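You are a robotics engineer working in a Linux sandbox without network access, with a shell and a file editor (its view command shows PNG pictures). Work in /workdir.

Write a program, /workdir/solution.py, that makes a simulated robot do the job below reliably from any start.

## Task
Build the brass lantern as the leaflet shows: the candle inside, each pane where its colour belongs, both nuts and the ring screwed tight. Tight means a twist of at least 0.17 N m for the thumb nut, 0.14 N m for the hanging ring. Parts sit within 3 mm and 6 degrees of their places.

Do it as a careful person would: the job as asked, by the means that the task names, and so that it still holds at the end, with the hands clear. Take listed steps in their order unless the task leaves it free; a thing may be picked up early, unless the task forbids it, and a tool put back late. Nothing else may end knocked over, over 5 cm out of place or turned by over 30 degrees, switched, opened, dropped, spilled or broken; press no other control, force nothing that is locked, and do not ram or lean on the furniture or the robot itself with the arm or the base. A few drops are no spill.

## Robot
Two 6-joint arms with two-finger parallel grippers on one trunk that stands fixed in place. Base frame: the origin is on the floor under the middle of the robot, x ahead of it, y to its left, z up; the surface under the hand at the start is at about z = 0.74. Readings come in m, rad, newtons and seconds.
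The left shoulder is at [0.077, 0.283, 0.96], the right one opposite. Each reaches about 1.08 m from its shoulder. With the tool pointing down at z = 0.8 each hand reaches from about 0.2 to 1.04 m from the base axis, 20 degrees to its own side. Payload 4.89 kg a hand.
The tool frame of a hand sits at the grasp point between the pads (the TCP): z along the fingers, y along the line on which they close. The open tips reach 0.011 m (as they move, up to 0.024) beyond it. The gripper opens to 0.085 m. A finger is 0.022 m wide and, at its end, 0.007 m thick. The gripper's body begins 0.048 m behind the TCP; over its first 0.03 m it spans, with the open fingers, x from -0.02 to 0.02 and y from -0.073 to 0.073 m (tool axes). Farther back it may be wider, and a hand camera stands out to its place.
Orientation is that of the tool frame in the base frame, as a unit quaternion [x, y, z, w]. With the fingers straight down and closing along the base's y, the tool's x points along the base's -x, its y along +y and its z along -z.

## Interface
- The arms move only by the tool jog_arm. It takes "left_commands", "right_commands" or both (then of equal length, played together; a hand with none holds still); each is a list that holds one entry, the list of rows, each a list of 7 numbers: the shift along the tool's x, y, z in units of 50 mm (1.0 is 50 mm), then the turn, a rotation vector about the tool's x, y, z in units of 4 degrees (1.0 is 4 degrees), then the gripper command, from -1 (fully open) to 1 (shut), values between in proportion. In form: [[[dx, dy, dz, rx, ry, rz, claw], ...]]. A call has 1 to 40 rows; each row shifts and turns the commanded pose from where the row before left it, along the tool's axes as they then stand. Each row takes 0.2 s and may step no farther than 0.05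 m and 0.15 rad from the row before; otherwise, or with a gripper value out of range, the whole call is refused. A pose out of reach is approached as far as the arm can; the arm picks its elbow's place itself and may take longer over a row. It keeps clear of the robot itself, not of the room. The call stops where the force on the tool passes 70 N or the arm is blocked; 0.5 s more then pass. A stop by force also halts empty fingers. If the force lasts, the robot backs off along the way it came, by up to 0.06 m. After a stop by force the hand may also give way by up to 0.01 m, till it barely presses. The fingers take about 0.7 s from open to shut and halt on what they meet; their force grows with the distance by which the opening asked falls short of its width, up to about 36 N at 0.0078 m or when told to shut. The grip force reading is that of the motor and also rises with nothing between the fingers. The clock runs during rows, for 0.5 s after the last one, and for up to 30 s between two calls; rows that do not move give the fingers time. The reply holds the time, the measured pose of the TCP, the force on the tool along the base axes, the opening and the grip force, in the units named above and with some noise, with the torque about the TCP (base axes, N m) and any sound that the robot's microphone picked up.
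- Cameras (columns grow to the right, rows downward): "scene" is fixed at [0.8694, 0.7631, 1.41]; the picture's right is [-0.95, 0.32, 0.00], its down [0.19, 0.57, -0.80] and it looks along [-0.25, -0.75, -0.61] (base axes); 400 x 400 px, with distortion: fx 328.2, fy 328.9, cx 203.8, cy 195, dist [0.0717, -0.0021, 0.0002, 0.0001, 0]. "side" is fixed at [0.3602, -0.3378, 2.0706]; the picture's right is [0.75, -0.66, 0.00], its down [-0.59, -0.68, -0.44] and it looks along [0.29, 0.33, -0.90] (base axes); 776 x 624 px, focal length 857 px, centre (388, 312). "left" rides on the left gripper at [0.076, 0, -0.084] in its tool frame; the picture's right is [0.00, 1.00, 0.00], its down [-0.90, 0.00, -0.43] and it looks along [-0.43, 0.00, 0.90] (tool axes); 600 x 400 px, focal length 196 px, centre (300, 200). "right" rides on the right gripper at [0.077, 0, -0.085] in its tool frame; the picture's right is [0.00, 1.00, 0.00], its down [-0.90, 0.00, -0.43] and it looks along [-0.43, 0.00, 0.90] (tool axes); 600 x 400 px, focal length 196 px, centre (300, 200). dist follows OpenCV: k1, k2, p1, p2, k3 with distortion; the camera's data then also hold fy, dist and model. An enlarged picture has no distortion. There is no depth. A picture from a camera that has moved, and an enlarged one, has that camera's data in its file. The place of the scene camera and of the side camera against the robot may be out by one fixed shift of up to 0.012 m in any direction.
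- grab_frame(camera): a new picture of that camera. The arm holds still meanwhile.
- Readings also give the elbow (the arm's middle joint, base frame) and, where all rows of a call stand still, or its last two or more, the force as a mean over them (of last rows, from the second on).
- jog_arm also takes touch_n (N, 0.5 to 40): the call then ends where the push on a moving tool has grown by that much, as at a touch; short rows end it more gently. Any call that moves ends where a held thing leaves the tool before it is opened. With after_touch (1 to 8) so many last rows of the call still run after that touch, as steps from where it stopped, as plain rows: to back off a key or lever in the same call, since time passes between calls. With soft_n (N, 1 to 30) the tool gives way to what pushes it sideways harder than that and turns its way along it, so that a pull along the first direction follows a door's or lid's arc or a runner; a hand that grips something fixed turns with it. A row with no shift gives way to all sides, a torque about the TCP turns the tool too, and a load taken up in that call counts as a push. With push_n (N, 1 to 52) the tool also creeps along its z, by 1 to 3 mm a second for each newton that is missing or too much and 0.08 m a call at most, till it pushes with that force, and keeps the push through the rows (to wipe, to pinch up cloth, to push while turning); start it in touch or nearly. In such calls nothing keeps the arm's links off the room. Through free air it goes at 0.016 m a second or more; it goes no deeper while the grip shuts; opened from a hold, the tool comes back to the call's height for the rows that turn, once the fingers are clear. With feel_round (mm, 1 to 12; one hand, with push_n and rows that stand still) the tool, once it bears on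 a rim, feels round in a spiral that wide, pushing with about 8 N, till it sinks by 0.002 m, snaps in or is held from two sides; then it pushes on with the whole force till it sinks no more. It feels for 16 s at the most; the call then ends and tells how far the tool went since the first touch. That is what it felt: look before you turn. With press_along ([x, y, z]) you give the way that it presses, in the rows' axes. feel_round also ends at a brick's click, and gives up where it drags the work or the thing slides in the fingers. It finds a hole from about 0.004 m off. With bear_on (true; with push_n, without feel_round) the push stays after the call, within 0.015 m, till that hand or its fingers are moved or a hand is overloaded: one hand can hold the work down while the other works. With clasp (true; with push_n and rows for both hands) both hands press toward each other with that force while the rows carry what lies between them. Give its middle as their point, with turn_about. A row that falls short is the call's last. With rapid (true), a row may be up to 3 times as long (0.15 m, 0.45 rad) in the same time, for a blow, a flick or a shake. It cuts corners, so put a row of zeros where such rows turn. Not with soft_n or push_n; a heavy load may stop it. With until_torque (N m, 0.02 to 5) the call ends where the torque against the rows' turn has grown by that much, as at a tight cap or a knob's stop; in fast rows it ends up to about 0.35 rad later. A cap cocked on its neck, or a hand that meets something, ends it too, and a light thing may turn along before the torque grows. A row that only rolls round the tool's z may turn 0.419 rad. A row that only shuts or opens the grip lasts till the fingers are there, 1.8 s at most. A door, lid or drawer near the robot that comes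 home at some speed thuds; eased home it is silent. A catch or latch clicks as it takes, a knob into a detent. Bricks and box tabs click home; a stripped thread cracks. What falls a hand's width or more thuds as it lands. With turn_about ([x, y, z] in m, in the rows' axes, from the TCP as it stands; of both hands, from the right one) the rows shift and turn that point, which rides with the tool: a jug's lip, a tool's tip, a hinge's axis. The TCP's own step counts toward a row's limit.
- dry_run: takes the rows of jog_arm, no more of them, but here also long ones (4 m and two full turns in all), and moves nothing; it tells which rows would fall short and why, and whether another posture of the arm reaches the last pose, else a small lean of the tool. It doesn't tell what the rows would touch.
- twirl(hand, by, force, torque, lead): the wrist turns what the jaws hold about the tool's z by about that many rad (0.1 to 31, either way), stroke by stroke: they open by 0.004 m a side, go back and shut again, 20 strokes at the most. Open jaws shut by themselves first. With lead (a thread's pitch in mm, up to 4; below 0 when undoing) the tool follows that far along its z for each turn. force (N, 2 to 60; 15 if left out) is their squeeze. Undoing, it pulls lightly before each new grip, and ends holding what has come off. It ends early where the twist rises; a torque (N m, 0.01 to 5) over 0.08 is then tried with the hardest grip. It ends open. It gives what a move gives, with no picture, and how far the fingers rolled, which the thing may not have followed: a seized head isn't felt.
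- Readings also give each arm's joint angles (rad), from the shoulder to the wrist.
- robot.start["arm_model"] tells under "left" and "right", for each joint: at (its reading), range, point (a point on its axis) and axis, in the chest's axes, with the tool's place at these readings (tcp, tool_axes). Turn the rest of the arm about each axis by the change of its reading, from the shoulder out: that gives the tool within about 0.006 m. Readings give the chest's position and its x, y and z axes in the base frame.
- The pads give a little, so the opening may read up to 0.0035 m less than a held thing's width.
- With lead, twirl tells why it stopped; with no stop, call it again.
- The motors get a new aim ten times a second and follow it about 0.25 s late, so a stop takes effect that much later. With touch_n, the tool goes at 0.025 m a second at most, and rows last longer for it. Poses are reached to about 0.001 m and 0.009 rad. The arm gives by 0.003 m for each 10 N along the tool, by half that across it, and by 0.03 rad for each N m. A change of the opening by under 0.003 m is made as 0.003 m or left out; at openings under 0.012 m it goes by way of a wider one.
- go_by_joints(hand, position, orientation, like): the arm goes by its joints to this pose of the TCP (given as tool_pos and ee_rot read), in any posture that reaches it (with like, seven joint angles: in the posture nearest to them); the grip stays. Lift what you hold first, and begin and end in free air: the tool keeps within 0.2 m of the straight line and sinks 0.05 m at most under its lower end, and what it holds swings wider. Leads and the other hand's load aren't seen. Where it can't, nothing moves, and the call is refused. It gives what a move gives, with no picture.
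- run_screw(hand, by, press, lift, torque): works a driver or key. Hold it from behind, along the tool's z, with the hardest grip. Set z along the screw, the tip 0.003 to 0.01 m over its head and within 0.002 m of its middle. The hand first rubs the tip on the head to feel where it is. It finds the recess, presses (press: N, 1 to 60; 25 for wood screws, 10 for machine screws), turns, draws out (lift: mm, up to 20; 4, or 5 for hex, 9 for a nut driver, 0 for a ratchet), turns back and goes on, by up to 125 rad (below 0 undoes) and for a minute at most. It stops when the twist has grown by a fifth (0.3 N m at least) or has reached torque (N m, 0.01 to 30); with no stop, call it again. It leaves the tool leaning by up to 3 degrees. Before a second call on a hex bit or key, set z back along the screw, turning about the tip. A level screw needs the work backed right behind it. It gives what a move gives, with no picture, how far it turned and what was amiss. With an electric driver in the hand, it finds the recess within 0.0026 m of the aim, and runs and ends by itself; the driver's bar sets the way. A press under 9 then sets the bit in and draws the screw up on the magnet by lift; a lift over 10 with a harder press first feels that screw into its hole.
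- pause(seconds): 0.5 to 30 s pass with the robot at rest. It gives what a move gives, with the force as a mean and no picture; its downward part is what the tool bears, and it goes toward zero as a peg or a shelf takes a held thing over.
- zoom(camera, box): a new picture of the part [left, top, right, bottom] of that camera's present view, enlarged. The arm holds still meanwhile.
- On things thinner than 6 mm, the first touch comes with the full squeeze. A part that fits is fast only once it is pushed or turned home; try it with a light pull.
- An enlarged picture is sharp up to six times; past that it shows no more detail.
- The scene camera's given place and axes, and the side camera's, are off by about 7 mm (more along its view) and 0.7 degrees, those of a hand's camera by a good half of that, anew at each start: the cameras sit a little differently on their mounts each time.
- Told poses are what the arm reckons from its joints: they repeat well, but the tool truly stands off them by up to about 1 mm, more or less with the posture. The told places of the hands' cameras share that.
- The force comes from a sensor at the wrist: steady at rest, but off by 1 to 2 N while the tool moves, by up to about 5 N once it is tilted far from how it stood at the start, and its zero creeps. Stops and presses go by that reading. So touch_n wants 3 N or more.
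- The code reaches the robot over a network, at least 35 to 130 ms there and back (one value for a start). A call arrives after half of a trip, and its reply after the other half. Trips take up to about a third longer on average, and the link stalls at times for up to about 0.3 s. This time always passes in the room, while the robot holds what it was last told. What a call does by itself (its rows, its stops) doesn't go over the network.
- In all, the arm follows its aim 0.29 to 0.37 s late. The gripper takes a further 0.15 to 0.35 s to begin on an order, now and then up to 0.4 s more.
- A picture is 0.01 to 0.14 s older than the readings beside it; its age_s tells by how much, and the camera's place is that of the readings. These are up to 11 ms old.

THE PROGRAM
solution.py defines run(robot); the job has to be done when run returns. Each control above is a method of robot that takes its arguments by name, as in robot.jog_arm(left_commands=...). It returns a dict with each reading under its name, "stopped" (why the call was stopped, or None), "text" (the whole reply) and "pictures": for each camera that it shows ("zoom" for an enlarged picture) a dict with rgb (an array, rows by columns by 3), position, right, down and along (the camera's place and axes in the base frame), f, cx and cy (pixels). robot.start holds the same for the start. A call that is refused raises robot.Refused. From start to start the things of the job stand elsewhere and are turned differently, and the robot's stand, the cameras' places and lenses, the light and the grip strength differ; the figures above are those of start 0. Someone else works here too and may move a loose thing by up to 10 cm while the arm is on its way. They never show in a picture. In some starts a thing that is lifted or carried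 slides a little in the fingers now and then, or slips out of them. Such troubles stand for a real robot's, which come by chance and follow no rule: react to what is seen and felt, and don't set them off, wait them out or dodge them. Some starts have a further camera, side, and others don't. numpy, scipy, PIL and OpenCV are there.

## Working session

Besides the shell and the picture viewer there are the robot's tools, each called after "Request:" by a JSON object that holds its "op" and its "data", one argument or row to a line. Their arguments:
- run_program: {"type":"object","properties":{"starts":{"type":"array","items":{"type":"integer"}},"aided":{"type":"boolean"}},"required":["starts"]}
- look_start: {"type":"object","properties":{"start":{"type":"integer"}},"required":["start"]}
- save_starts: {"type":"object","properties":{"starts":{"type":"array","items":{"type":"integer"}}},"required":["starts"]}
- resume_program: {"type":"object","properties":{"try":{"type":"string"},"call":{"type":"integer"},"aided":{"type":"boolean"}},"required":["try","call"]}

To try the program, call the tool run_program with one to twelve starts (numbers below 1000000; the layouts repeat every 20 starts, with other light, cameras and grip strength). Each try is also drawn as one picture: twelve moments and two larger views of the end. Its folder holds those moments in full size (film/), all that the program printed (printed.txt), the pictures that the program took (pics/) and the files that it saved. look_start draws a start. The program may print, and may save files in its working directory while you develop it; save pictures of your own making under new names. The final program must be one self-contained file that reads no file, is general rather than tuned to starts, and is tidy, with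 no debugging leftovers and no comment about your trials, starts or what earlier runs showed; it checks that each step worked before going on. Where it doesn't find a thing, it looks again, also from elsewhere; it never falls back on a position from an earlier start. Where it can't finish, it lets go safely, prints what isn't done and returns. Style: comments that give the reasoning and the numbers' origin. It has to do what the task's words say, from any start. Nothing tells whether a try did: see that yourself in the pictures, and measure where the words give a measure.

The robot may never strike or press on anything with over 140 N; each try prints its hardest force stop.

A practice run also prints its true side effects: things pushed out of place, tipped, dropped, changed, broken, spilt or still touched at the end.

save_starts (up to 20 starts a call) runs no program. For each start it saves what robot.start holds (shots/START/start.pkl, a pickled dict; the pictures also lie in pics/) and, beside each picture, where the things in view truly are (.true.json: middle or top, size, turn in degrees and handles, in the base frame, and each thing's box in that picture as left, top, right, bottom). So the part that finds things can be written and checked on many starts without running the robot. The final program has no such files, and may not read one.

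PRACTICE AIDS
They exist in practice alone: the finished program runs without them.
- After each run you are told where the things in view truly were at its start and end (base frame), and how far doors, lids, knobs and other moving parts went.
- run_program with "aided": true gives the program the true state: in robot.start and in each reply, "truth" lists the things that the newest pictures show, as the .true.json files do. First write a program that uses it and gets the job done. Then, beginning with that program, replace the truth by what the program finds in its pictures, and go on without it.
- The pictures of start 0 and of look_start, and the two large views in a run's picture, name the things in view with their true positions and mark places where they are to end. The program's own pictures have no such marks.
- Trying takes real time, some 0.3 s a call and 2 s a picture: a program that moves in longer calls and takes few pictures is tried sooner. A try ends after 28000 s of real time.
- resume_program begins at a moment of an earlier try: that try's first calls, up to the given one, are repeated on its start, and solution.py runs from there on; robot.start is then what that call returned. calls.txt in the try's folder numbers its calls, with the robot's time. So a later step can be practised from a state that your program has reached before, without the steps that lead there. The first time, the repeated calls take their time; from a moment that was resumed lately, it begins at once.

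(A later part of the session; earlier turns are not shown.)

View /tmp/v1.png

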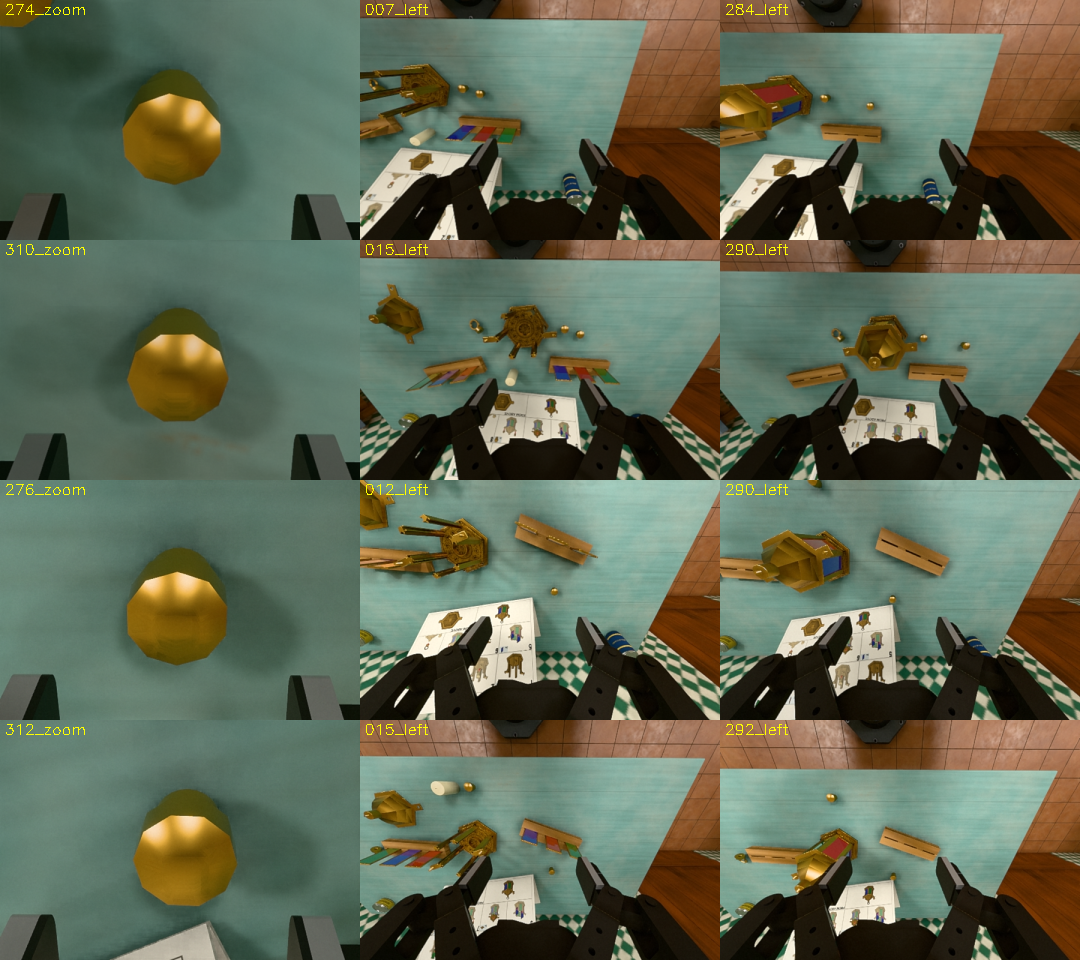

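Request:
{"op": "run_program", "data": {
  "starts": [611000,622203,633304,644408,655512,666616,677718,688819,699907,711113,722209,733317]
}}

```text
start 611000: the program ran to its end; ended at 1086 s after 552 calls; force stops 0; side effects: none; picture: runs/029_start611000/film.png
truly, at the start (base frame, m): lantern frame middle [0.698, 0.14, 0.814], turned 59.0 degrees; green pane middle [0.871, 0.344, 0.802], turned -89.0 degrees; red pane middle [0.873, 0.269, 0.802], turned -89.0 degrees; blue pane middle [0.874, 0.194, 0.802], turned -89.0 degrees; red pane middle [0.859, -0.124, 0.802], turned -91.0 degrees; blue pane middle [0.858, -0.199, 0.802], turned -91.0 degrees; green pane middle [0.856, -0.274, 0.802], turned -91.0 degrees; pillar candle middle [0.751, 0.328, 0.776], turned 124.0 degrees; lantern roof middle [0.705, -0.167, 0.781], turned 165.0 degrees; thumb nut middle [0.602, 0.369, 0.755], turned -162.0 degrees; thumb nut middle [0.658, 0.33, 0.755], turned -31.0 degrees; hanging ring middle [0.898, 0.062, 0.748], turned -114.0 degrees; pane rack middle [0.858, -0.199, 0.753], turned -91.0 degrees; pane rack middle [0.873, 0.269, 0.753], turned -89.0 degrees
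truly, at the end (base frame, m): lantern frame middle [0.696, 0.141, 0.814], turned 59.0 degrees; green pane middle [0.74, 0.115, 0.818], turned -121.0 degrees; red pane middle [0.697, 0.191, 0.818], turned -1.0 degrees; blue pane middle [0.739, 0.166, 0.818], turned -60.0 degrees; red pane middle [0.696, 0.091, 0.818], turned 179.0 degrees; blue pane middle [0.652, 0.116, 0.818], turned -61.0 degrees; green pane middle [0.654, 0.166, 0.818], turned -121.0 degrees; pillar candle middle [0.697, 0.141, 0.8], turned 124.0 degrees; lantern roof middle [0.696, 0.141, 0.915], turned -120.0 degrees; thumb nut middle [0.656, 0.072, 0.892], turned -180.0 degrees; thumb nut middle [0.737, 0.21, 0.892], turned -9.0 degrees; hanging ring middle [0.696, 0.141, 0.972], turned 0.0 degrees
Looking again, because the nut is not where it was.
The nut took 0.36 N m (0.17 is asked).
The nut took 0.44 N m (0.17 is asked).
The ring took 0.24 N m (0.14 is asked).
The lantern is built.

start 622203: the program ran to its end; ended at 1116 s after 517 calls; force stops 0; side effects: none; picture: runs/029_start622203/film.png
truly, at the start (base frame, m): lantern frame middle [0.805, 0.003, 0.814], turned -91.0 degrees; green pane middle [0.759, 0.38, 0.802], turned -102.0 degrees; red pane middle [0.743, 0.307, 0.802], turned -102.0 degrees; blue pane middle [0.727, 0.233, 0.802], turned -102.0 degrees; red pane middle [0.818, -0.195, 0.802], turned -68.0 degrees; blue pane middle [0.846, -0.265, 0.802], turned -68.0 degrees; green pane middle [0.874, -0.335, 0.802], turned -68.0 degrees; pillar candle middle [0.615, 0.066, 0.776], turned -38.0 degrees; lantern roof middle [0.664, -0.298, 0.781], turned -119.0 degrees; thumb nut middle [0.85, 0.148, 0.755], turned -96.0 degrees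; thumb nut middle [0.617, 0.151, 0.755], turned 112.0 degrees; hanging ring middle [0.626, -0.05, 0.748], turned 13.0 degrees; pane rack middle [0.743, 0.307, 0.753], turned -102.0 degrees
truly, at the end (base frame, m): lantern frame middle [0.805, 0.003, 0.814], turned -91.0 degrees; green pane middle [0.755, 0.005, 0.818], turned 89.0 degrees; red pane middle [0.781, 0.048, 0.818], turned -151.0 degrees; blue pane middle [0.832, 0.046, 0.818], turned 149.0 degrees; red pane middle [0.829, -0.04, 0.818], turned 29.0 degrees; blue pane middle [0.779, -0.039, 0.818], turned -31.0 degrees; green pane middle [0.855, 0.002, 0.818], turned 89.0 degrees; pillar candle middle [0.805, 0.003, 0.8], turned -54.0 degrees; lantern roof middle [0.804, 0.003, 0.915], turned -91.0 degrees; thumb nut middle [0.807, 0.083, 0.892], turned 148.0 degrees; thumb nut middle [0.803, -0.076, 0.892], turned 137.0 degrees; hanging ring middle [0.804, 0.003, 0.972], turned 14.0 degrees
The nut took 0.36 N m (0.17 is asked).
The nut took 0.32 N m (0.17 is asked).
The ring took 0.25 N m (0.14 is asked).
The lantern is built.

start 633304: the program ran to its end; ended at 1113 s after 559 calls; force stops 0; side effects: none; picture: runs/029_start633304/film.png
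truly, at the start (base frame, m): lantern frame middle [0.819, 0.024, 0.814], turned -90.0 degrees; green pane middle [0.784, 0.413, 0.802], turned -69.0 degrees; red pane middle [0.81, 0.343, 0.802], turned -69.0 degrees; blue pane middle [0.836, 0.273, 0.802], turned -69.0 degrees; red pane middle [0.869, -0.166, 0.802], turned -104.0 degrees; blue pane middle [0.851, -0.239, 0.802], turned -104.0 degrees; green pane middle [0.832, -0.312, 0.802], turned -104.0 degrees; pillar candle middle [0.681, 0.07, 0.776], turned 149.0 degrees; lantern roof middle [0.68, -0.27, 0.781], turned -177.0 degrees; thumb nut middle [0.653, 0.145, 0.755], turned -22.0 degrees; thumb nut middle [0.926, 0.276, 0.755], turned 15.0 degrees; hanging ring middle [0.693, 0.002, 0.748], turned 68.0 degrees; pane rack middle [0.851, -0.239, 0.753], turned -104.0 degrees; pane rack middle [0.81, 0.343, 0.753], turned -69.0 degrees
truly, at the end (base frame, m): lantern frame middle [0.819, 0.024, 0.814], turned -90.0 degrees; green pane middle [0.869, 0.024, 0.818], turned -90.0 degrees; red pane middle [0.793, 0.068, 0.818], turned 30.0 degrees; blue pane middle [0.844, 0.067, 0.818], turned -30.0 degrees; red pane middle [0.843, -0.02, 0.818], turned -150.0 degrees; blue pane middle [0.794, -0.02, 0.818], turned 150.0 degrees; green pane middle [0.768, 0.024, 0.818], turned -90.0 degrees; pillar candle middle [0.818, 0.024, 0.8], turned 138.0 degrees; lantern roof middle [0.818, 0.024, 0.915], turned -90.0 degrees; thumb nut middle [0.818, -0.056, 0.892], turned 5.0 degrees; thumb nut middle [0.819, 0.104, 0.892], turned -81.0 degrees; hanging ring middle [0.818, 0.024, 0.972], turned -45.0 degrees
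Looking again, because the red pane slipped out of the right hand.
The nut took 0.29 N m (0.17 is asked).
The nut took 0.36 N m (0.17 is asked).
The ring took 0.26 N m (0.14 is asked).
The lantern is built.

start 644408: the program ran to its end; ended at 370 s after 201 calls; force stops 0; side effects: none; picture: runs/029_start644408/film.png
truly, at the start (base frame, m): lantern frame middle [0.747, 0.015, 0.814], turned 23.0 degrees; green pane middle [0.92, 0.345, 0.802], turned -111.0 degrees; red pane middle [0.894, 0.275, 0.802], turned -111.0 degrees; blue pane middle [0.867, 0.204, 0.802], turned -111.0 degrees; red pane middle [0.914, -0.071, 0.802], turned -83.0 degrees; blue pane middle [0.923, -0.145, 0.802], turned -83.0 degrees; green pane middle [0.933, -0.22, 0.802], turned -83.0 degrees; pillar candle middle [0.79, 0.15, 0.776], turned 98.0 degrees; lantern roof middle [0.738, -0.245, 0.781], turned -68.0 degrees; thumb nut middle [0.682, 0.222, 0.755], turned -119.0 degrees; thumb nut middle [0.616, 0.23, 0.755], turned 145.0 degrees; hanging ring middle [0.894, 0.005, 0.748], turned -1.0 degrees; pane rack middle [0.894, 0.275, 0.753], turned -111.0 degrees
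truly, at the end (base frame, m): lantern frame middle [0.747, 0.016, 0.814], turned 23.0 degrees; green pane middle [0.919, 0.345, 0.802], turned -110.0 degrees; red pane middle [0.777, 0.056, 0.818], turned 143.0 degrees; blue pane middle [0.867, 0.204, 0.802], turned -110.0 degrees; red pane middle [0.849, 0.006, 0.742], turned 178.0 degrees; blue pane middle [0.924, -0.145, 0.802], turned -83.0 degrees; green pane middle [0.933, -0.22, 0.802], turned -83.0 degrees; pillar candle middle [0.747, 0.016, 0.8], turned 46.0 degrees; lantern roof middle [0.738, -0.245, 0.781], turned -68.0 degrees; thumb nut middle [0.682, 0.222, 0.755], turned -119.0 degrees; thumb nut middle [0.616, 0.23, 0.755], turned 145.0 degrees; hanging ring middle [0.893, 0.006, 0.748], turned -1.0 degrees
Looking again, because the red pane does not go in.
Looking again, because the red pane can't be brought to its place.
Looking again, because the red pane can't be brought to its place.
Looking again, because the red pane can't be brought to its place.
Looking again, because the red pane can't be brought to its place.
Giving up, because the red pane can't be brought to its place.
Not done: put in the red pane; put in the green pane; put in the green pane; put in the blue pane; put in the blue pane; put in the roof; put in the nut; put in the nut; put in the ring.

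start 655512: the program ran to its end; ended at 1151 s after 565 calls; force stops 0; side effects: none; picture: runs/029_start655512/film.png
truly, at the start (base frame, m): lantern frame middle [0.691, 0.047, 0.814], turned -88.0 degrees; green pane middle [0.793, 0.399, 0.802], turned -99.0 degrees; red pane middle [0.782, 0.325, 0.802], turned -99.0 degrees; blue pane middle [0.77, 0.251, 0.802], turned -99.0 degrees; red pane middle [0.693, -0.187, 0.802], turned -79.0 degrees; blue pane middle [0.707, -0.261, 0.802], turned -79.0 degrees; green pane middle [0.721, -0.335, 0.802], turned -79.0 degrees; pillar candle middle [0.568, 0.022, 0.776], turned 98.0 degrees; lantern roof middle [0.565, -0.214, 0.781], turned 94.0 degrees; thumb nut middle [0.68, 0.331, 0.755], turned -100.0 degrees; thumb nut middle [0.572, 0.144, 0.755], turned 101.0 degrees; hanging ring middle [0.738, -0.096, 0.748], turned 114.0 degrees; pane rack middle [0.707, -0.261, 0.753], turned -79.0 degrees; pane rack middle [0.782, 0.325, 0.753], turned -99.0 degrees; leaflet middle [0.984, -0.019, 0.873], turned -89.0 degrees
truly, at the end (base frame, m): lantern frame middle [0.69, 0.047, 0.814], turned -88.0 degrees; green pane middle [0.741, 0.048, 0.818], turned 92.0 degrees; red pane middle [0.664, 0.089, 0.818], turned -148.0 degrees; blue pane middle [0.714, 0.091, 0.818], turned 152.0 degrees; red pane middle [0.717, 0.003, 0.818], turned 32.0 degrees; blue pane middle [0.667, 0.002, 0.818], turned -28.0 degrees; green pane middle [0.64, 0.044, 0.818], turned 92.0 degrees; pillar candle middle [0.69, 0.046, 0.8], turned 25.0 degrees; lantern roof middle [0.69, 0.047, 0.915], turned 92.0 degrees; thumb nut middle [0.688, 0.127, 0.892], turned 163.0 degrees; thumb nut middle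 [0.693, -0.033, 0.892], turned 25.0 degrees; hanging ring middle [0.69, 0.047, 0.972], turned -143.0 degrees
Looking again, because the roof slipped out of the right hand.
The nut took 0.36 N m (0.17 is asked).
The nut took 0.28 N m (0.17 is asked).
The ring took 0.27 N m (0.14 is asked).
The lantern is built.

start 666616: the program ran to its end; ended at 1061 s after 526 calls; force stops 0; side effects: none; picture: runs/029_start666616/film.png
truly, at the start (base frame, m): lantern frame middle [0.777, 0.049, 0.814], turned -180.0 degrees; green pane middle [0.869, 0.32, 0.802], turned -95.0 degrees; red pane middle [0.862, 0.245, 0.802], turned -95.0 degrees; blue pane middle [0.855, 0.171, 0.802], turned -95.0 degrees; red pane middle [0.858, -0.212, 0.802], turned -106.0 degrees; blue pane middle [0.838, -0.284, 0.802], turned -106.0 degrees; green pane middle [0.817, -0.356, 0.802], turned -106.0 degrees; pillar candle middle [0.636, 0.142, 0.776], turned 12.0 degrees; lantern roof middle [0.667, -0.368, 0.781], turned -97.0 degrees; thumb nut middle [0.714, -0.108, 0.755], turned 88.0 degrees; thumb nut middle [0.621, 0.2, 0.755], turned -120.0 degrees; hanging ring middle [0.867, -0.117, 0.748], turned -144.0 degrees; pane rack middle [0.862, 0.245, 0.753], turned -95.0 degrees; pane rack middle [0.838, -0.284, 0.753], turned -106.0 degrees
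truly, at the end (base frame, m): lantern frame middle [0.777, 0.049, 0.814], turned 180.0 degrees; green pane middle [0.778, 0.099, 0.818], turned 180.0 degrees; red pane middle [0.821, 0.074, 0.818], turned 120.0 degrees; blue pane middle [0.821, 0.023, 0.818], turned 60.0 degrees; red pane middle [0.733, 0.024, 0.818], turned 120.0 degrees; blue pane middle [0.734, 0.074, 0.818], turned -120.0 degrees; green pane middle [0.778, -0.001, 0.818], turned -180.0 degrees; pillar candle middle [0.777, 0.048, 0.8], turned 27.0 degrees; lantern roof middle [0.778, 0.048, 0.915], turned 0.0 degrees; thumb nut middle [0.697, 0.049, 0.892], turned 72.0 degrees; thumb nut middle [0.857, 0.048, 0.892], turned -152.0 degrees; hanging ring middle [0.778, 0.048, 0.972], turned 122.0 degrees
The nut took 0.23 N m (0.17 is asked).
The nut took 0.24 N m (0.17 is asked).
The ring took 0.24 N m (0.14 is asked).
The lantern is built.

start 677718: the program ran to its end; ended at 739 s after 400 calls; force stops 0; side effects: none; picture: runs/029_start677718/film.png
truly, at the start (base frame, m): lantern frame middle [0.798, 0.045, 0.814], turned 178.0 degrees; green pane middle [0.829, 0.338, 0.802], turned -80.0 degrees; red pane middle [0.842, 0.264, 0.802], turned -80.0 degrees; blue pane middle [0.855, 0.191, 0.802], turned -80.0 degrees; red pane middle [0.824, -0.15, 0.802], turned -88.0 degrees; blue pane middle [0.828, -0.225, 0.802], turned -88.0 degrees; green pane middle [0.831, -0.3, 0.802], turned -88.0 degrees; pillar candle middle [0.722, 0.275, 0.776], turned -7.0 degrees; lantern roof middle [0.635, -0.216, 0.781], turned 41.0 degrees; thumb nut middle [0.696, 0.221, 0.755], turned 54.0 degrees; thumb nut middle [0.583, 0.432, 0.755], turned -8.0 degrees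; hanging ring middle [0.642, -0.016, 0.748], turned 125.0 degrees; pane rack middle [0.842, 0.264, 0.753], turned -80.0 degrees; pane rack middle [0.828, -0.225, 0.753], turned -88.0 degrees
truly, at the end (base frame, m): lantern frame middle [0.798, 0.045, 0.814], turned 178.0 degrees; green pane middle [0.818, 0.396, 0.782], turned 100.0 degrees; red pane middle [0.843, 0.068, 0.818], turned -62.0 degrees; blue pane middle [0.855, 0.191, 0.802], turned -80.0 degrees; red pane middle [0.754, 0.022, 0.818], turned 118.0 degrees; blue pane middle [0.827, -0.225, 0.802], turned -87.0 degrees; green pane middle [0.83, -0.3, 0.802], turned -87.0 degrees; pillar candle middle [0.798, 0.044, 0.8], turned -10.0 degrees; lantern roof middle [0.635, -0.216, 0.781], turned 41.0 degrees; thumb nut middle [0.696, 0.221, 0.755], turned 54.0 degrees; thumb nut middle [0.583, 0.432, 0.755], turned -8.0 degrees; hanging ring middle [0.642, -0.016, 0.748], turned 125.0 degrees
Looking again, because the green pane slipped out of the left hand.
Looking again, because the green pane does not go in.
Looking again, because the green pane does not go in.
Looking again, because the green pane does not go in.
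Looking again, because the green pane does not go in.
Giving up, because the green pane does not go in.
Not done: put in the green pane; put in the green pane; put in the blue pane; put in the blue pane; put in the roof; put in the nut; put in the nut; put in the ring.

start 688819: the program ran to its end; ended at 1002 s after 523 calls; force stops 0; side effects: none; picture: runs/029_start688819/film.png
truly, at the start (base frame, m): lantern frame middle [0.553, 0.074, 0.814], turned 175.0 degrees; green pane middle [0.646, 0.385, 0.802], turned -68.0 degrees; red pane middle [0.674, 0.315, 0.802], turned -68.0 degrees; blue pane middle [0.701, 0.245, 0.802], turned -68.0 degrees; red pane middle [0.675, -0.164, 0.802], turned -108.0 degrees; blue pane middle [0.651, -0.235, 0.802], turned -108.0 degrees; green pane middle [0.628, -0.306, 0.802], turned -108.0 degrees; pillar candle middle [0.51, 0.235, 0.776], turned -86.0 degrees; lantern roof middle [0.47, -0.205, 0.781], turned 173.0 degrees; thumb nut middle [0.526, 0.426, 0.755], turned 34.0 degrees; thumb nut middle [0.457, 0.189, 0.755], turned 111.0 degrees; hanging ring middle [0.459, -0.085, 0.748], turned -89.0 degrees; pane rack middle [0.674, 0.315, 0.753], turned -68.0 degrees; pane rack middle [0.651, -0.235, 0.753], turned -108.0 degrees; leaflet middle [0.918, 0.112, 0.873], turned -94.0 degrees
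truly, at the end (base frame, m): lantern frame middle [0.554, 0.074, 0.814], turned 175.0 degrees; green pane middle [0.559, 0.124, 0.818], turned -5.0 degrees; red pane middle [0.6, 0.095, 0.818], turned -65.0 degrees; blue pane middle [0.513, 0.103, 0.818], turned 55.0 degrees; red pane middle [0.509, 0.053, 0.818], turned -65.0 degrees; blue pane middle [0.595, 0.046, 0.818], turned -125.0 degrees; green pane middle [0.55, 0.024, 0.818], turned 175.0 degrees; pillar candle middle [0.554, 0.074, 0.8], turned -91.0 degrees; lantern roof middle [0.555, 0.074, 0.915], turned 175.0 degrees; thumb nut middle [0.474, 0.081, 0.892], turned -33.0 degrees; thumb nut middle [0.634, 0.067, 0.892], turned 80.0 degrees; hanging ring middle [0.555, 0.074, 0.972], turned 42.0 degrees; pane rack middle [0.674, 0.315, 0.753], turned -68.0 degrees
The nut took 0.38 N m (0.17 is asked).
The nut took 0.28 N m (0.17 is asked).
The ring took 0.26 N m (0.14 is asked).
The lantern is built.

start 699907: the program ran to its end; ended at 1127 s after 538 calls; force stops 0; side effects: none; picture: runs/029_start699907/film.png
truly, at the start (base frame, m): lantern frame middle [0.696, -0.002, 0.814], turned 2.0 degrees; green pane middle [0.736, 0.375, 0.802], turned -68.0 degrees; red pane middle [0.764, 0.305, 0.802], turned -68.0 degrees; blue pane middle [0.792, 0.235, 0.802], turned -68.0 degrees; red pane middle [0.779, -0.214, 0.802], turned -71.0 degrees; blue pane middle [0.803, -0.285, 0.802], turned -71.0 degrees; green pane middle [0.827, -0.356, 0.802], turned -71.0 degrees; pillar candle middle [0.542, -0.102, 0.776], turned -44.0 degrees; lantern roof middle [0.578, -0.343, 0.781], turned 77.0 degrees; thumb nut middle [0.782, 0.125, 0.755], turned -38.0 degrees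; thumb nut middle [0.659, 0.242, 0.755], turned -59.0 degrees; hanging ring middle [0.691, -0.136, 0.748], turned -86.0 degrees; pane rack middle [0.764, 0.305, 0.753], turned -68.0 degrees; pane rack middle [0.803, -0.285, 0.753], turned -71.0 degrees; leaflet middle [0.971, 0.059, 0.873], turned -92.0 degrees
truly, at the end (base frame, m): lantern frame middle [0.697, -0.001, 0.814], turned 2.0 degrees; green pane middle [0.696, 0.049, 0.818], turned 2.0 degrees; red pane middle [0.739, 0.026, 0.818], turned -57.0 degrees; blue pane middle [0.653, 0.023, 0.818], turned 62.0 degrees; red pane middle [0.655, -0.028, 0.818], turned -58.0 degrees; blue pane middle [0.742, -0.025, 0.818], turned 62.0 degrees; green pane middle [0.7, -0.051, 0.818], turned 2.0 degrees; pillar candle middle [0.697, -0.001, 0.8], turned -59.0 degrees; lantern roof middle [0.698, 0.0, 0.915], turned -178.0 degrees; thumb nut middle [0.617, -0.004, 0.892], turned -73.0 degrees; thumb nut middle [0.777, 0.002, 0.892], turned -93.0 degrees; hanging ring middle [0.698, 0.0, 0.972], turned 19.0 degrees
Looking again, because the ring slipped out of the right hand.
The nut took 0.30 N m (0.17 is asked).
The nut took 0.34 N m (0.17 is asked).
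The ring took 0.23 N m (0.14 is asked).
The lantern is built.

start 711113: the program ran to its end; ended at 1029 s after 508 calls; force stops 0; side effects: none; picture: runs/029_start711113/film.png
truly, at the start (base frame, m): lantern frame middle [0.61, 0.029, 0.814], turned 18.0 degrees; green pane middle [0.634, 0.333, 0.802], turned -91.0 degrees; red pane middle [0.633, 0.258, 0.802], turned -91.0 degrees; blue pane middle [0.632, 0.183, 0.802], turned -91.0 degrees; red pane middle [0.708, -0.149, 0.802], turned -87.0 degrees; blue pane middle [0.712, -0.224, 0.802], turned -87.0 degrees; green pane middle [0.716, -0.299, 0.802], turned -87.0 degrees; pillar candle middle [0.538, 0.22, 0.776], turned 96.0 degrees; lantern roof middle [0.506, -0.388, 0.781], turned 37.0 degrees; thumb nut middle [0.503, 0.294, 0.755], turned -167.0 degrees; thumb nut middle [0.807, 0.267, 0.755], turned 87.0 degrees; hanging ring middle [0.446, -0.003, 0.748], turned 37.0 degrees; pane rack middle [0.633, 0.258, 0.753], turned -91.0 degrees; pane rack middle [0.712, -0.224, 0.753], turned -87.0 degrees; brass polish tin middle [0.98, 0.55, 0.795], turned -65.0 degrees
truly, at the end (base frame, m): lantern frame middle [0.611, 0.03, 0.814], turned 18.0 degrees; green pane middle [0.596, 0.077, 0.818], turned -162.0 degrees; red pane middle [0.644, 0.067, 0.818], turned -42.0 degrees; blue pane middle [0.562, 0.041, 0.818], turned -102.0 degrees; red pane middle [0.577, -0.008, 0.818], turned 137.0 degrees; blue pane middle [0.66, 0.019, 0.818], turned -102.0 degrees; green pane middle [0.627, -0.018, 0.818], turned 18.0 degrees; pillar candle middle [0.611, 0.03, 0.8], turned 68.0 degrees; lantern roof middle [0.612, 0.03, 0.915], turned 17.0 degrees; thumb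 nut middle [0.687, 0.054, 0.892], turned 174.0 degrees; thumb nut middle [0.535, 0.005, 0.892], turned 71.0 degrees; hanging ring middle [0.612, 0.03, 0.972], turned 34.0 degrees; pane rack middle [0.633, 0.258, 0.753], turned -91.0 degrees
The nut took 0.24 N m (0.17 is asked).
The nut took 0.29 N m (0.17 is asked).
The ring took 0.25 N m (0.14 is asked).
The lantern is built.

start 722209: the program ran to its end; ended at 1443 s after 728 calls; force stops 0; side effects: none; picture: runs/029_start722209/film.png
truly, at the start (base frame, m): lantern frame middle [0.626, 0.16, 0.814], turned -87.0 degrees; green pane middle [0.79, 0.502, 0.802], turned -85.0 degrees; red pane middle [0.797, 0.427, 0.802], turned -85.0 degrees; blue pane middle [0.804, 0.352, 0.802], turned -85.0 degrees; red pane middle [0.763, -0.081, 0.802], turned -95.0 degrees; blue pane middle [0.757, -0.155, 0.802], turned -95.0 degrees; green pane middle [0.751, -0.23, 0.802], turned -95.0 degrees; pillar candle middle [0.524, 0.315, 0.776], turned 77.0 degrees; lantern roof middle [0.608, -0.139, 0.781], turned 65.0 degrees; thumb nut middle [0.822, 0.246, 0.755], turned -174.0 degrees; thumb nut middle [0.778, 0.61, 0.755], turned 23.0 degrees; hanging ring middle [0.828, 0.148, 0.748], turned 133.0 degrees; pane rack middle [0.757, -0.155, 0.753], turned -95.0 degrees; pane rack middle [0.797, 0.427, 0.753], turned -85.0 degrees
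truly, at the end (base frame, m): lantern frame middle [0.625, 0.161, 0.814], turned -87.0 degrees; green pane middle [0.675, 0.164, 0.818], turned 93.0 degrees; red pane middle [0.653, 0.119, 0.818], turned -147.0 degrees; blue pane middle [0.648, 0.206, 0.818], turned 153.0 degrees; red pane middle [0.598, 0.203, 0.818], turned 34.0 degrees; blue pane middle [0.603, 0.116, 0.818], turned 153.0 degrees; green pane middle [0.575, 0.157, 0.818], turned -86.0 degrees; pillar candle middle [0.626, 0.161, 0.8], turned 50.0 degrees; lantern roof middle [0.625, 0.161, 0.915], turned 94.0 degrees; thumb nut middle [0.621, 0.241, 0.892], turned 98.0 degrees; thumb nut middle [0.63, 0.081, 0.892], turned -103.0 degrees; hanging ring middle [0.625, 0.161, 0.972], turned 36.0 degrees
Looking again, because the roof slipped out of the left hand.
Looking again, because the nut slipped out of the left hand.
Looking again, because the right hand does not see the ring in the other.
Looking again, because the right hand does not see the ring in the other.
Looking again, because the right hand does not see the ring in the other.
The nut took 0.37 N m (0.17 is asked).
The nut took 0.30 N m (0.17 is asked).
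The ring took 0.25 N m (0.14 is asked).
The lantern is built.

start 733317: the program ran to its end; ended at 1076 s after 528 calls; force stops 0; side effects: none; picture: runs/029_start733317/film.png
truly, at the start (base frame, m): lantern frame middle [0.706, 0.015, 0.814], turned 120.0 degrees; green pane middle [0.778, 0.329, 0.802], turned -122.0 degrees; red pane middle [0.738, 0.265, 0.802], turned -122.0 degrees; blue pane middle [0.698, 0.202, 0.802], turned -122.0 degrees; red pane middle [0.815, -0.204, 0.802], turned -101.0 degrees; blue pane middle [0.8, -0.277, 0.802], turned -101.0 degrees; green pane middle [0.786, -0.351, 0.802], turned -101.0 degrees; pillar candle middle [0.884, 0.167, 0.776], turned 105.0 degrees; lantern roof middle [0.623, -0.396, 0.781], turned -24.0 degrees; thumb nut middle [0.567, -0.018, 0.755], turned -36.0 degrees; thumb nut middle [0.884, 0.062, 0.755], turned -149.0 degrees; hanging ring middle [0.896, -0.005, 0.748], turned -177.0 degrees; pane rack middle [0.738, 0.265, 0.753], turned -122.0 degrees; pane rack middle [0.8, -0.277, 0.753], turned -101.0 degrees
truly, at the end (base frame, m): lantern frame middle [0.707, 0.014, 0.814], turned 119.0 degrees; green pane middle [0.751, 0.038, 0.818], turned 119.0 degrees; red pane middle [0.664, 0.038, 0.818], turned -121.0 degrees; blue pane middle [0.708, 0.064, 0.818], turned 179.0 degrees; red pane middle [0.75, -0.012, 0.818], turned -120.0 degrees; blue pane middle [0.706, -0.037, 0.818], turned 180.0 degrees; green pane middle [0.663, -0.011, 0.818], turned 119.0 degrees; pillar candle middle [0.707, 0.014, 0.8], turned 119.0 degrees; lantern roof middle [0.707, 0.013, 0.915], turned -61.0 degrees; thumb nut middle [0.746, -0.056, 0.892], turned -134.0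 degrees; thumb nut middle [0.668, 0.083, 0.892], turned 142.0 degrees; hanging ring middle [0.707, 0.013, 0.972], turned 64.0 degrees
The nut took 0.38 N m (0.17 is asked).
The nut took 0.33 N m (0.17 is asked).
The ring took 0.27 N m (0.14 is asked).
The lantern is built.
```

```bash
cd /workdir; A=runs/029_start644408; sed -n 78,135p $A/calls.txt | tr '\n' ';'; echo; ls $A/pics/*.png | awk -F/ '{print $4}' | tr '\n' ' '; echo; B=runs/029_start677718; ls $B/pics/*.png | awk -F/ '{print $4}' | tr '\n' ' '; echo;  grep grab_frame $B/calls.txt | awk '{printf "%s(%s) ",$1,$2}'
```

```text
78 169.5 s jog_arm;79 171.8 s jog_arm;80 172.2 s zoom;81 172.6 s zoom;82 174.4 s jog_arm;83 177.9 s jog_arm;84 183.9 s jog_arm;85 184.0 s zoom;86 187.9 s jog_arm;87 189.5 s jog_arm;88 191.0 s jog_arm;89 193.4 s jog_arm;90 196.5 s jog_arm;91 198.3 s jog_arm;92 203.2 s jog_arm;93 205.6 s jog_arm;94 205.7 s zoom;95 206.2 s zoom;96 206.6 s zoom;97 208.1 s jog_arm;98 209.9 s jog_arm;99 210.0 s zoom;100 210.6 s zoom;101 211.0 s zoom;102 212.1 s jog_arm;103 213.8 s jog_arm;104 218.2 s jog_arm;105 219.6 s jog_arm;106 222.6 s jog_arm;107 222.7 s zoom;108 223.2 s zoom;109 223.6 s zoom;110 224.7 s jog_arm;111 226.4 s jog_arm;112 226.6 s zoom;113 227.1 s zoom;114 227.4 s zoom;115 228.5 s jog_arm;116 230.3 s jog_arm;117 234.6 s jog_arm;118 236.1 s jog_arm;119 239.1 s jog_arm;120 239.2 s zoom;121 239.7 s zoom;122 240.1 s zoom;123 241.2 s jog_arm;124 242.9 s jog_arm;125 247.2 s jog_arm;126 248.7 s jog_arm;127 251.7 s jog_arm;128 253.0 s jog_arm;129 255.6 s jog_arm;130 260.5 s jog_arm;131 264.0 s jog_arm;132 265.8 s jog_arm;133 265.9 s grab_frame;134 268.3 s jog_arm;135 268.4 s grab_frame;
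000_left.png 000_right.png 000_scene.png 000_side.png 007_left.png 010_left.png 012_left.png 014_left.png 017_left.png 021_right.png 023_right.png 026_right.png 028_right.png 030_right.png 035_zoom.png 037_zoom.png 040_zoom.png 044_zoom.png 046_zoom.png 049_zoom.png 054_zoom.png 066_zoom.png 067_zoom.png 068_zoom.png 074_zoom.png 075_zoom.png 080_zoom.png 090_zoom.png 091_zoom.png 092_zoom.png 101_zoom.png 102_zoom.png 107_zoom.png 117_zoom.png 118_zoom.png 119_zoom.png 123_zoom.png 124_zoom.png 125_zoom.png 132_zoom.png 133_zoom.png 134_zoom.png 137_zoom.png 138_zoom.png 139_zoom.png 146_zoom.png 147_zoom.png 148_zoom.png 161_left.png 163_left.png 165_left.png 167_left.png 170_left.png 175_left.png 177_left.png 179_left.png 182_left.png 184_left.png 189_left.png 191_left.png 194_left.png 196_left.png 198_left.png 203_left.png 205_left.png 208_left.png 210_left.png 212_left.png 217_left.png 219_left.png 222_left.png 224_left.png 226_left.png 
000_left.png 000_right.png 000_scene.png 000_side.png 007_left.png 010_left.png 012_left.png 015_left.png 017_left.png 021_right.png 023_right.png 026_right.png 028_right.png 030_right.png 035_zoom.png 037_zoom.png 040_zoom.png 044_zoom.png 046_zoom.png 049_zoom.png 054_zoom.png 066_zoom.png 067_zoom.png 068_zoom.png 071_zoom.png 072_zoom.png 073_zoom.png 080_zoom.png 081_zoom.png 086_zoom.png 097_zoom.png 098_zoom.png 099_zoom.png 107_zoom.png 108_zoom.png 113_zoom.png 124_zoom.png 125_zoom.png 126_zoom.png 129_zoom.png 130_zoom.png 131_zoom.png 139_zoom.png 140_zoom.png 145_zoom.png 156_left.png 158_left.png 161_left.png 163_left.png 165_left.png 168_right.png 170_right.png 173_right.png 175_right.png 177_right.png 182_zoom.png 191_zoom.png 192_zoom.png 193_zoom.png 196_zoom.png 197_zoom.png 198_zoom.png 205_zoom.png 206_zoom.png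 207_zoom.png 210_zoom.png 211_zoom.png 212_zoom.png 219_zoom.png 220_zoom.png 221_zoom.png 233_right.png 235_right.png 237_right.png 239_right.png 242_right.png 247_zoom.png 248_zoom.png 249_zoom.png 256_zoom.png 257_zoom.png 258_zoom.png 264_zoom.png 265_zoom.png 266_zoom.png 278_right.png 280_right.png 283_right.png 285_right.png 287_right.png 292_zoom.png 293_zoom.png 294_zoom.png 297_zoom.png 298_zoom.png 299_zoom.png 306_zoom.png 307_zoom.png 308_zoom.png 314_zoom.png 315_zoom.png 316_zoom.png 320_zoom.png 321_zoom.png 322_zoom.png 334_right.png 336_right.png 338_right.png 340_right.png 342_right.png 347_zoom.png 348_zoom.png 349_zoom.png 353_zoom.png 354_zoom.png 355_zoom.png 361_zoom.png 362_zoom.png 363_zoom.png 369_zoom.png 370_zoom.png 371_zoom.png 383_right.png 385_right.png 387_right.png 389_right.png 392_right.png 397_zoom.png 398_zoom.png 399_zoom.png 402_zoom.png 403_zoom.png 404_zoom.png 407_zoom.png 408_zoom.png 409_zoom.png 416_zoom.png 417_zoom.png 418_zoom.png 424_zoom.png 425_zoom.png 426_zoom.png 429_zoom.png 430_zoom.png 431_zoom.png 
6(10.7) 8(13.0) 10(15.9) 12(18.2) 14(20.6) 17(25.5) 19(28.0) 21(31.0) 23(33.3) 25(35.9) 129(261.8) 131(264.4) 133(267.5) 135(269.6) 137(271.9) 140(276.6) 142(279.1) 144(282.0) 146(284.3) 148(286.9) 199(385.9) 201(388.4) 203(391.4) 205(393.7) 207(397.0) 241(465.3) 243(467.8) 245(470.8) 247(472.9) 249(476.2) 293(552.6) 295(555.2) 297(557.9) 299(560.2) 301(563.0) 340(635.4) 342(638.0) 344(640.9) 346(643.2) 348(646.0) 
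```

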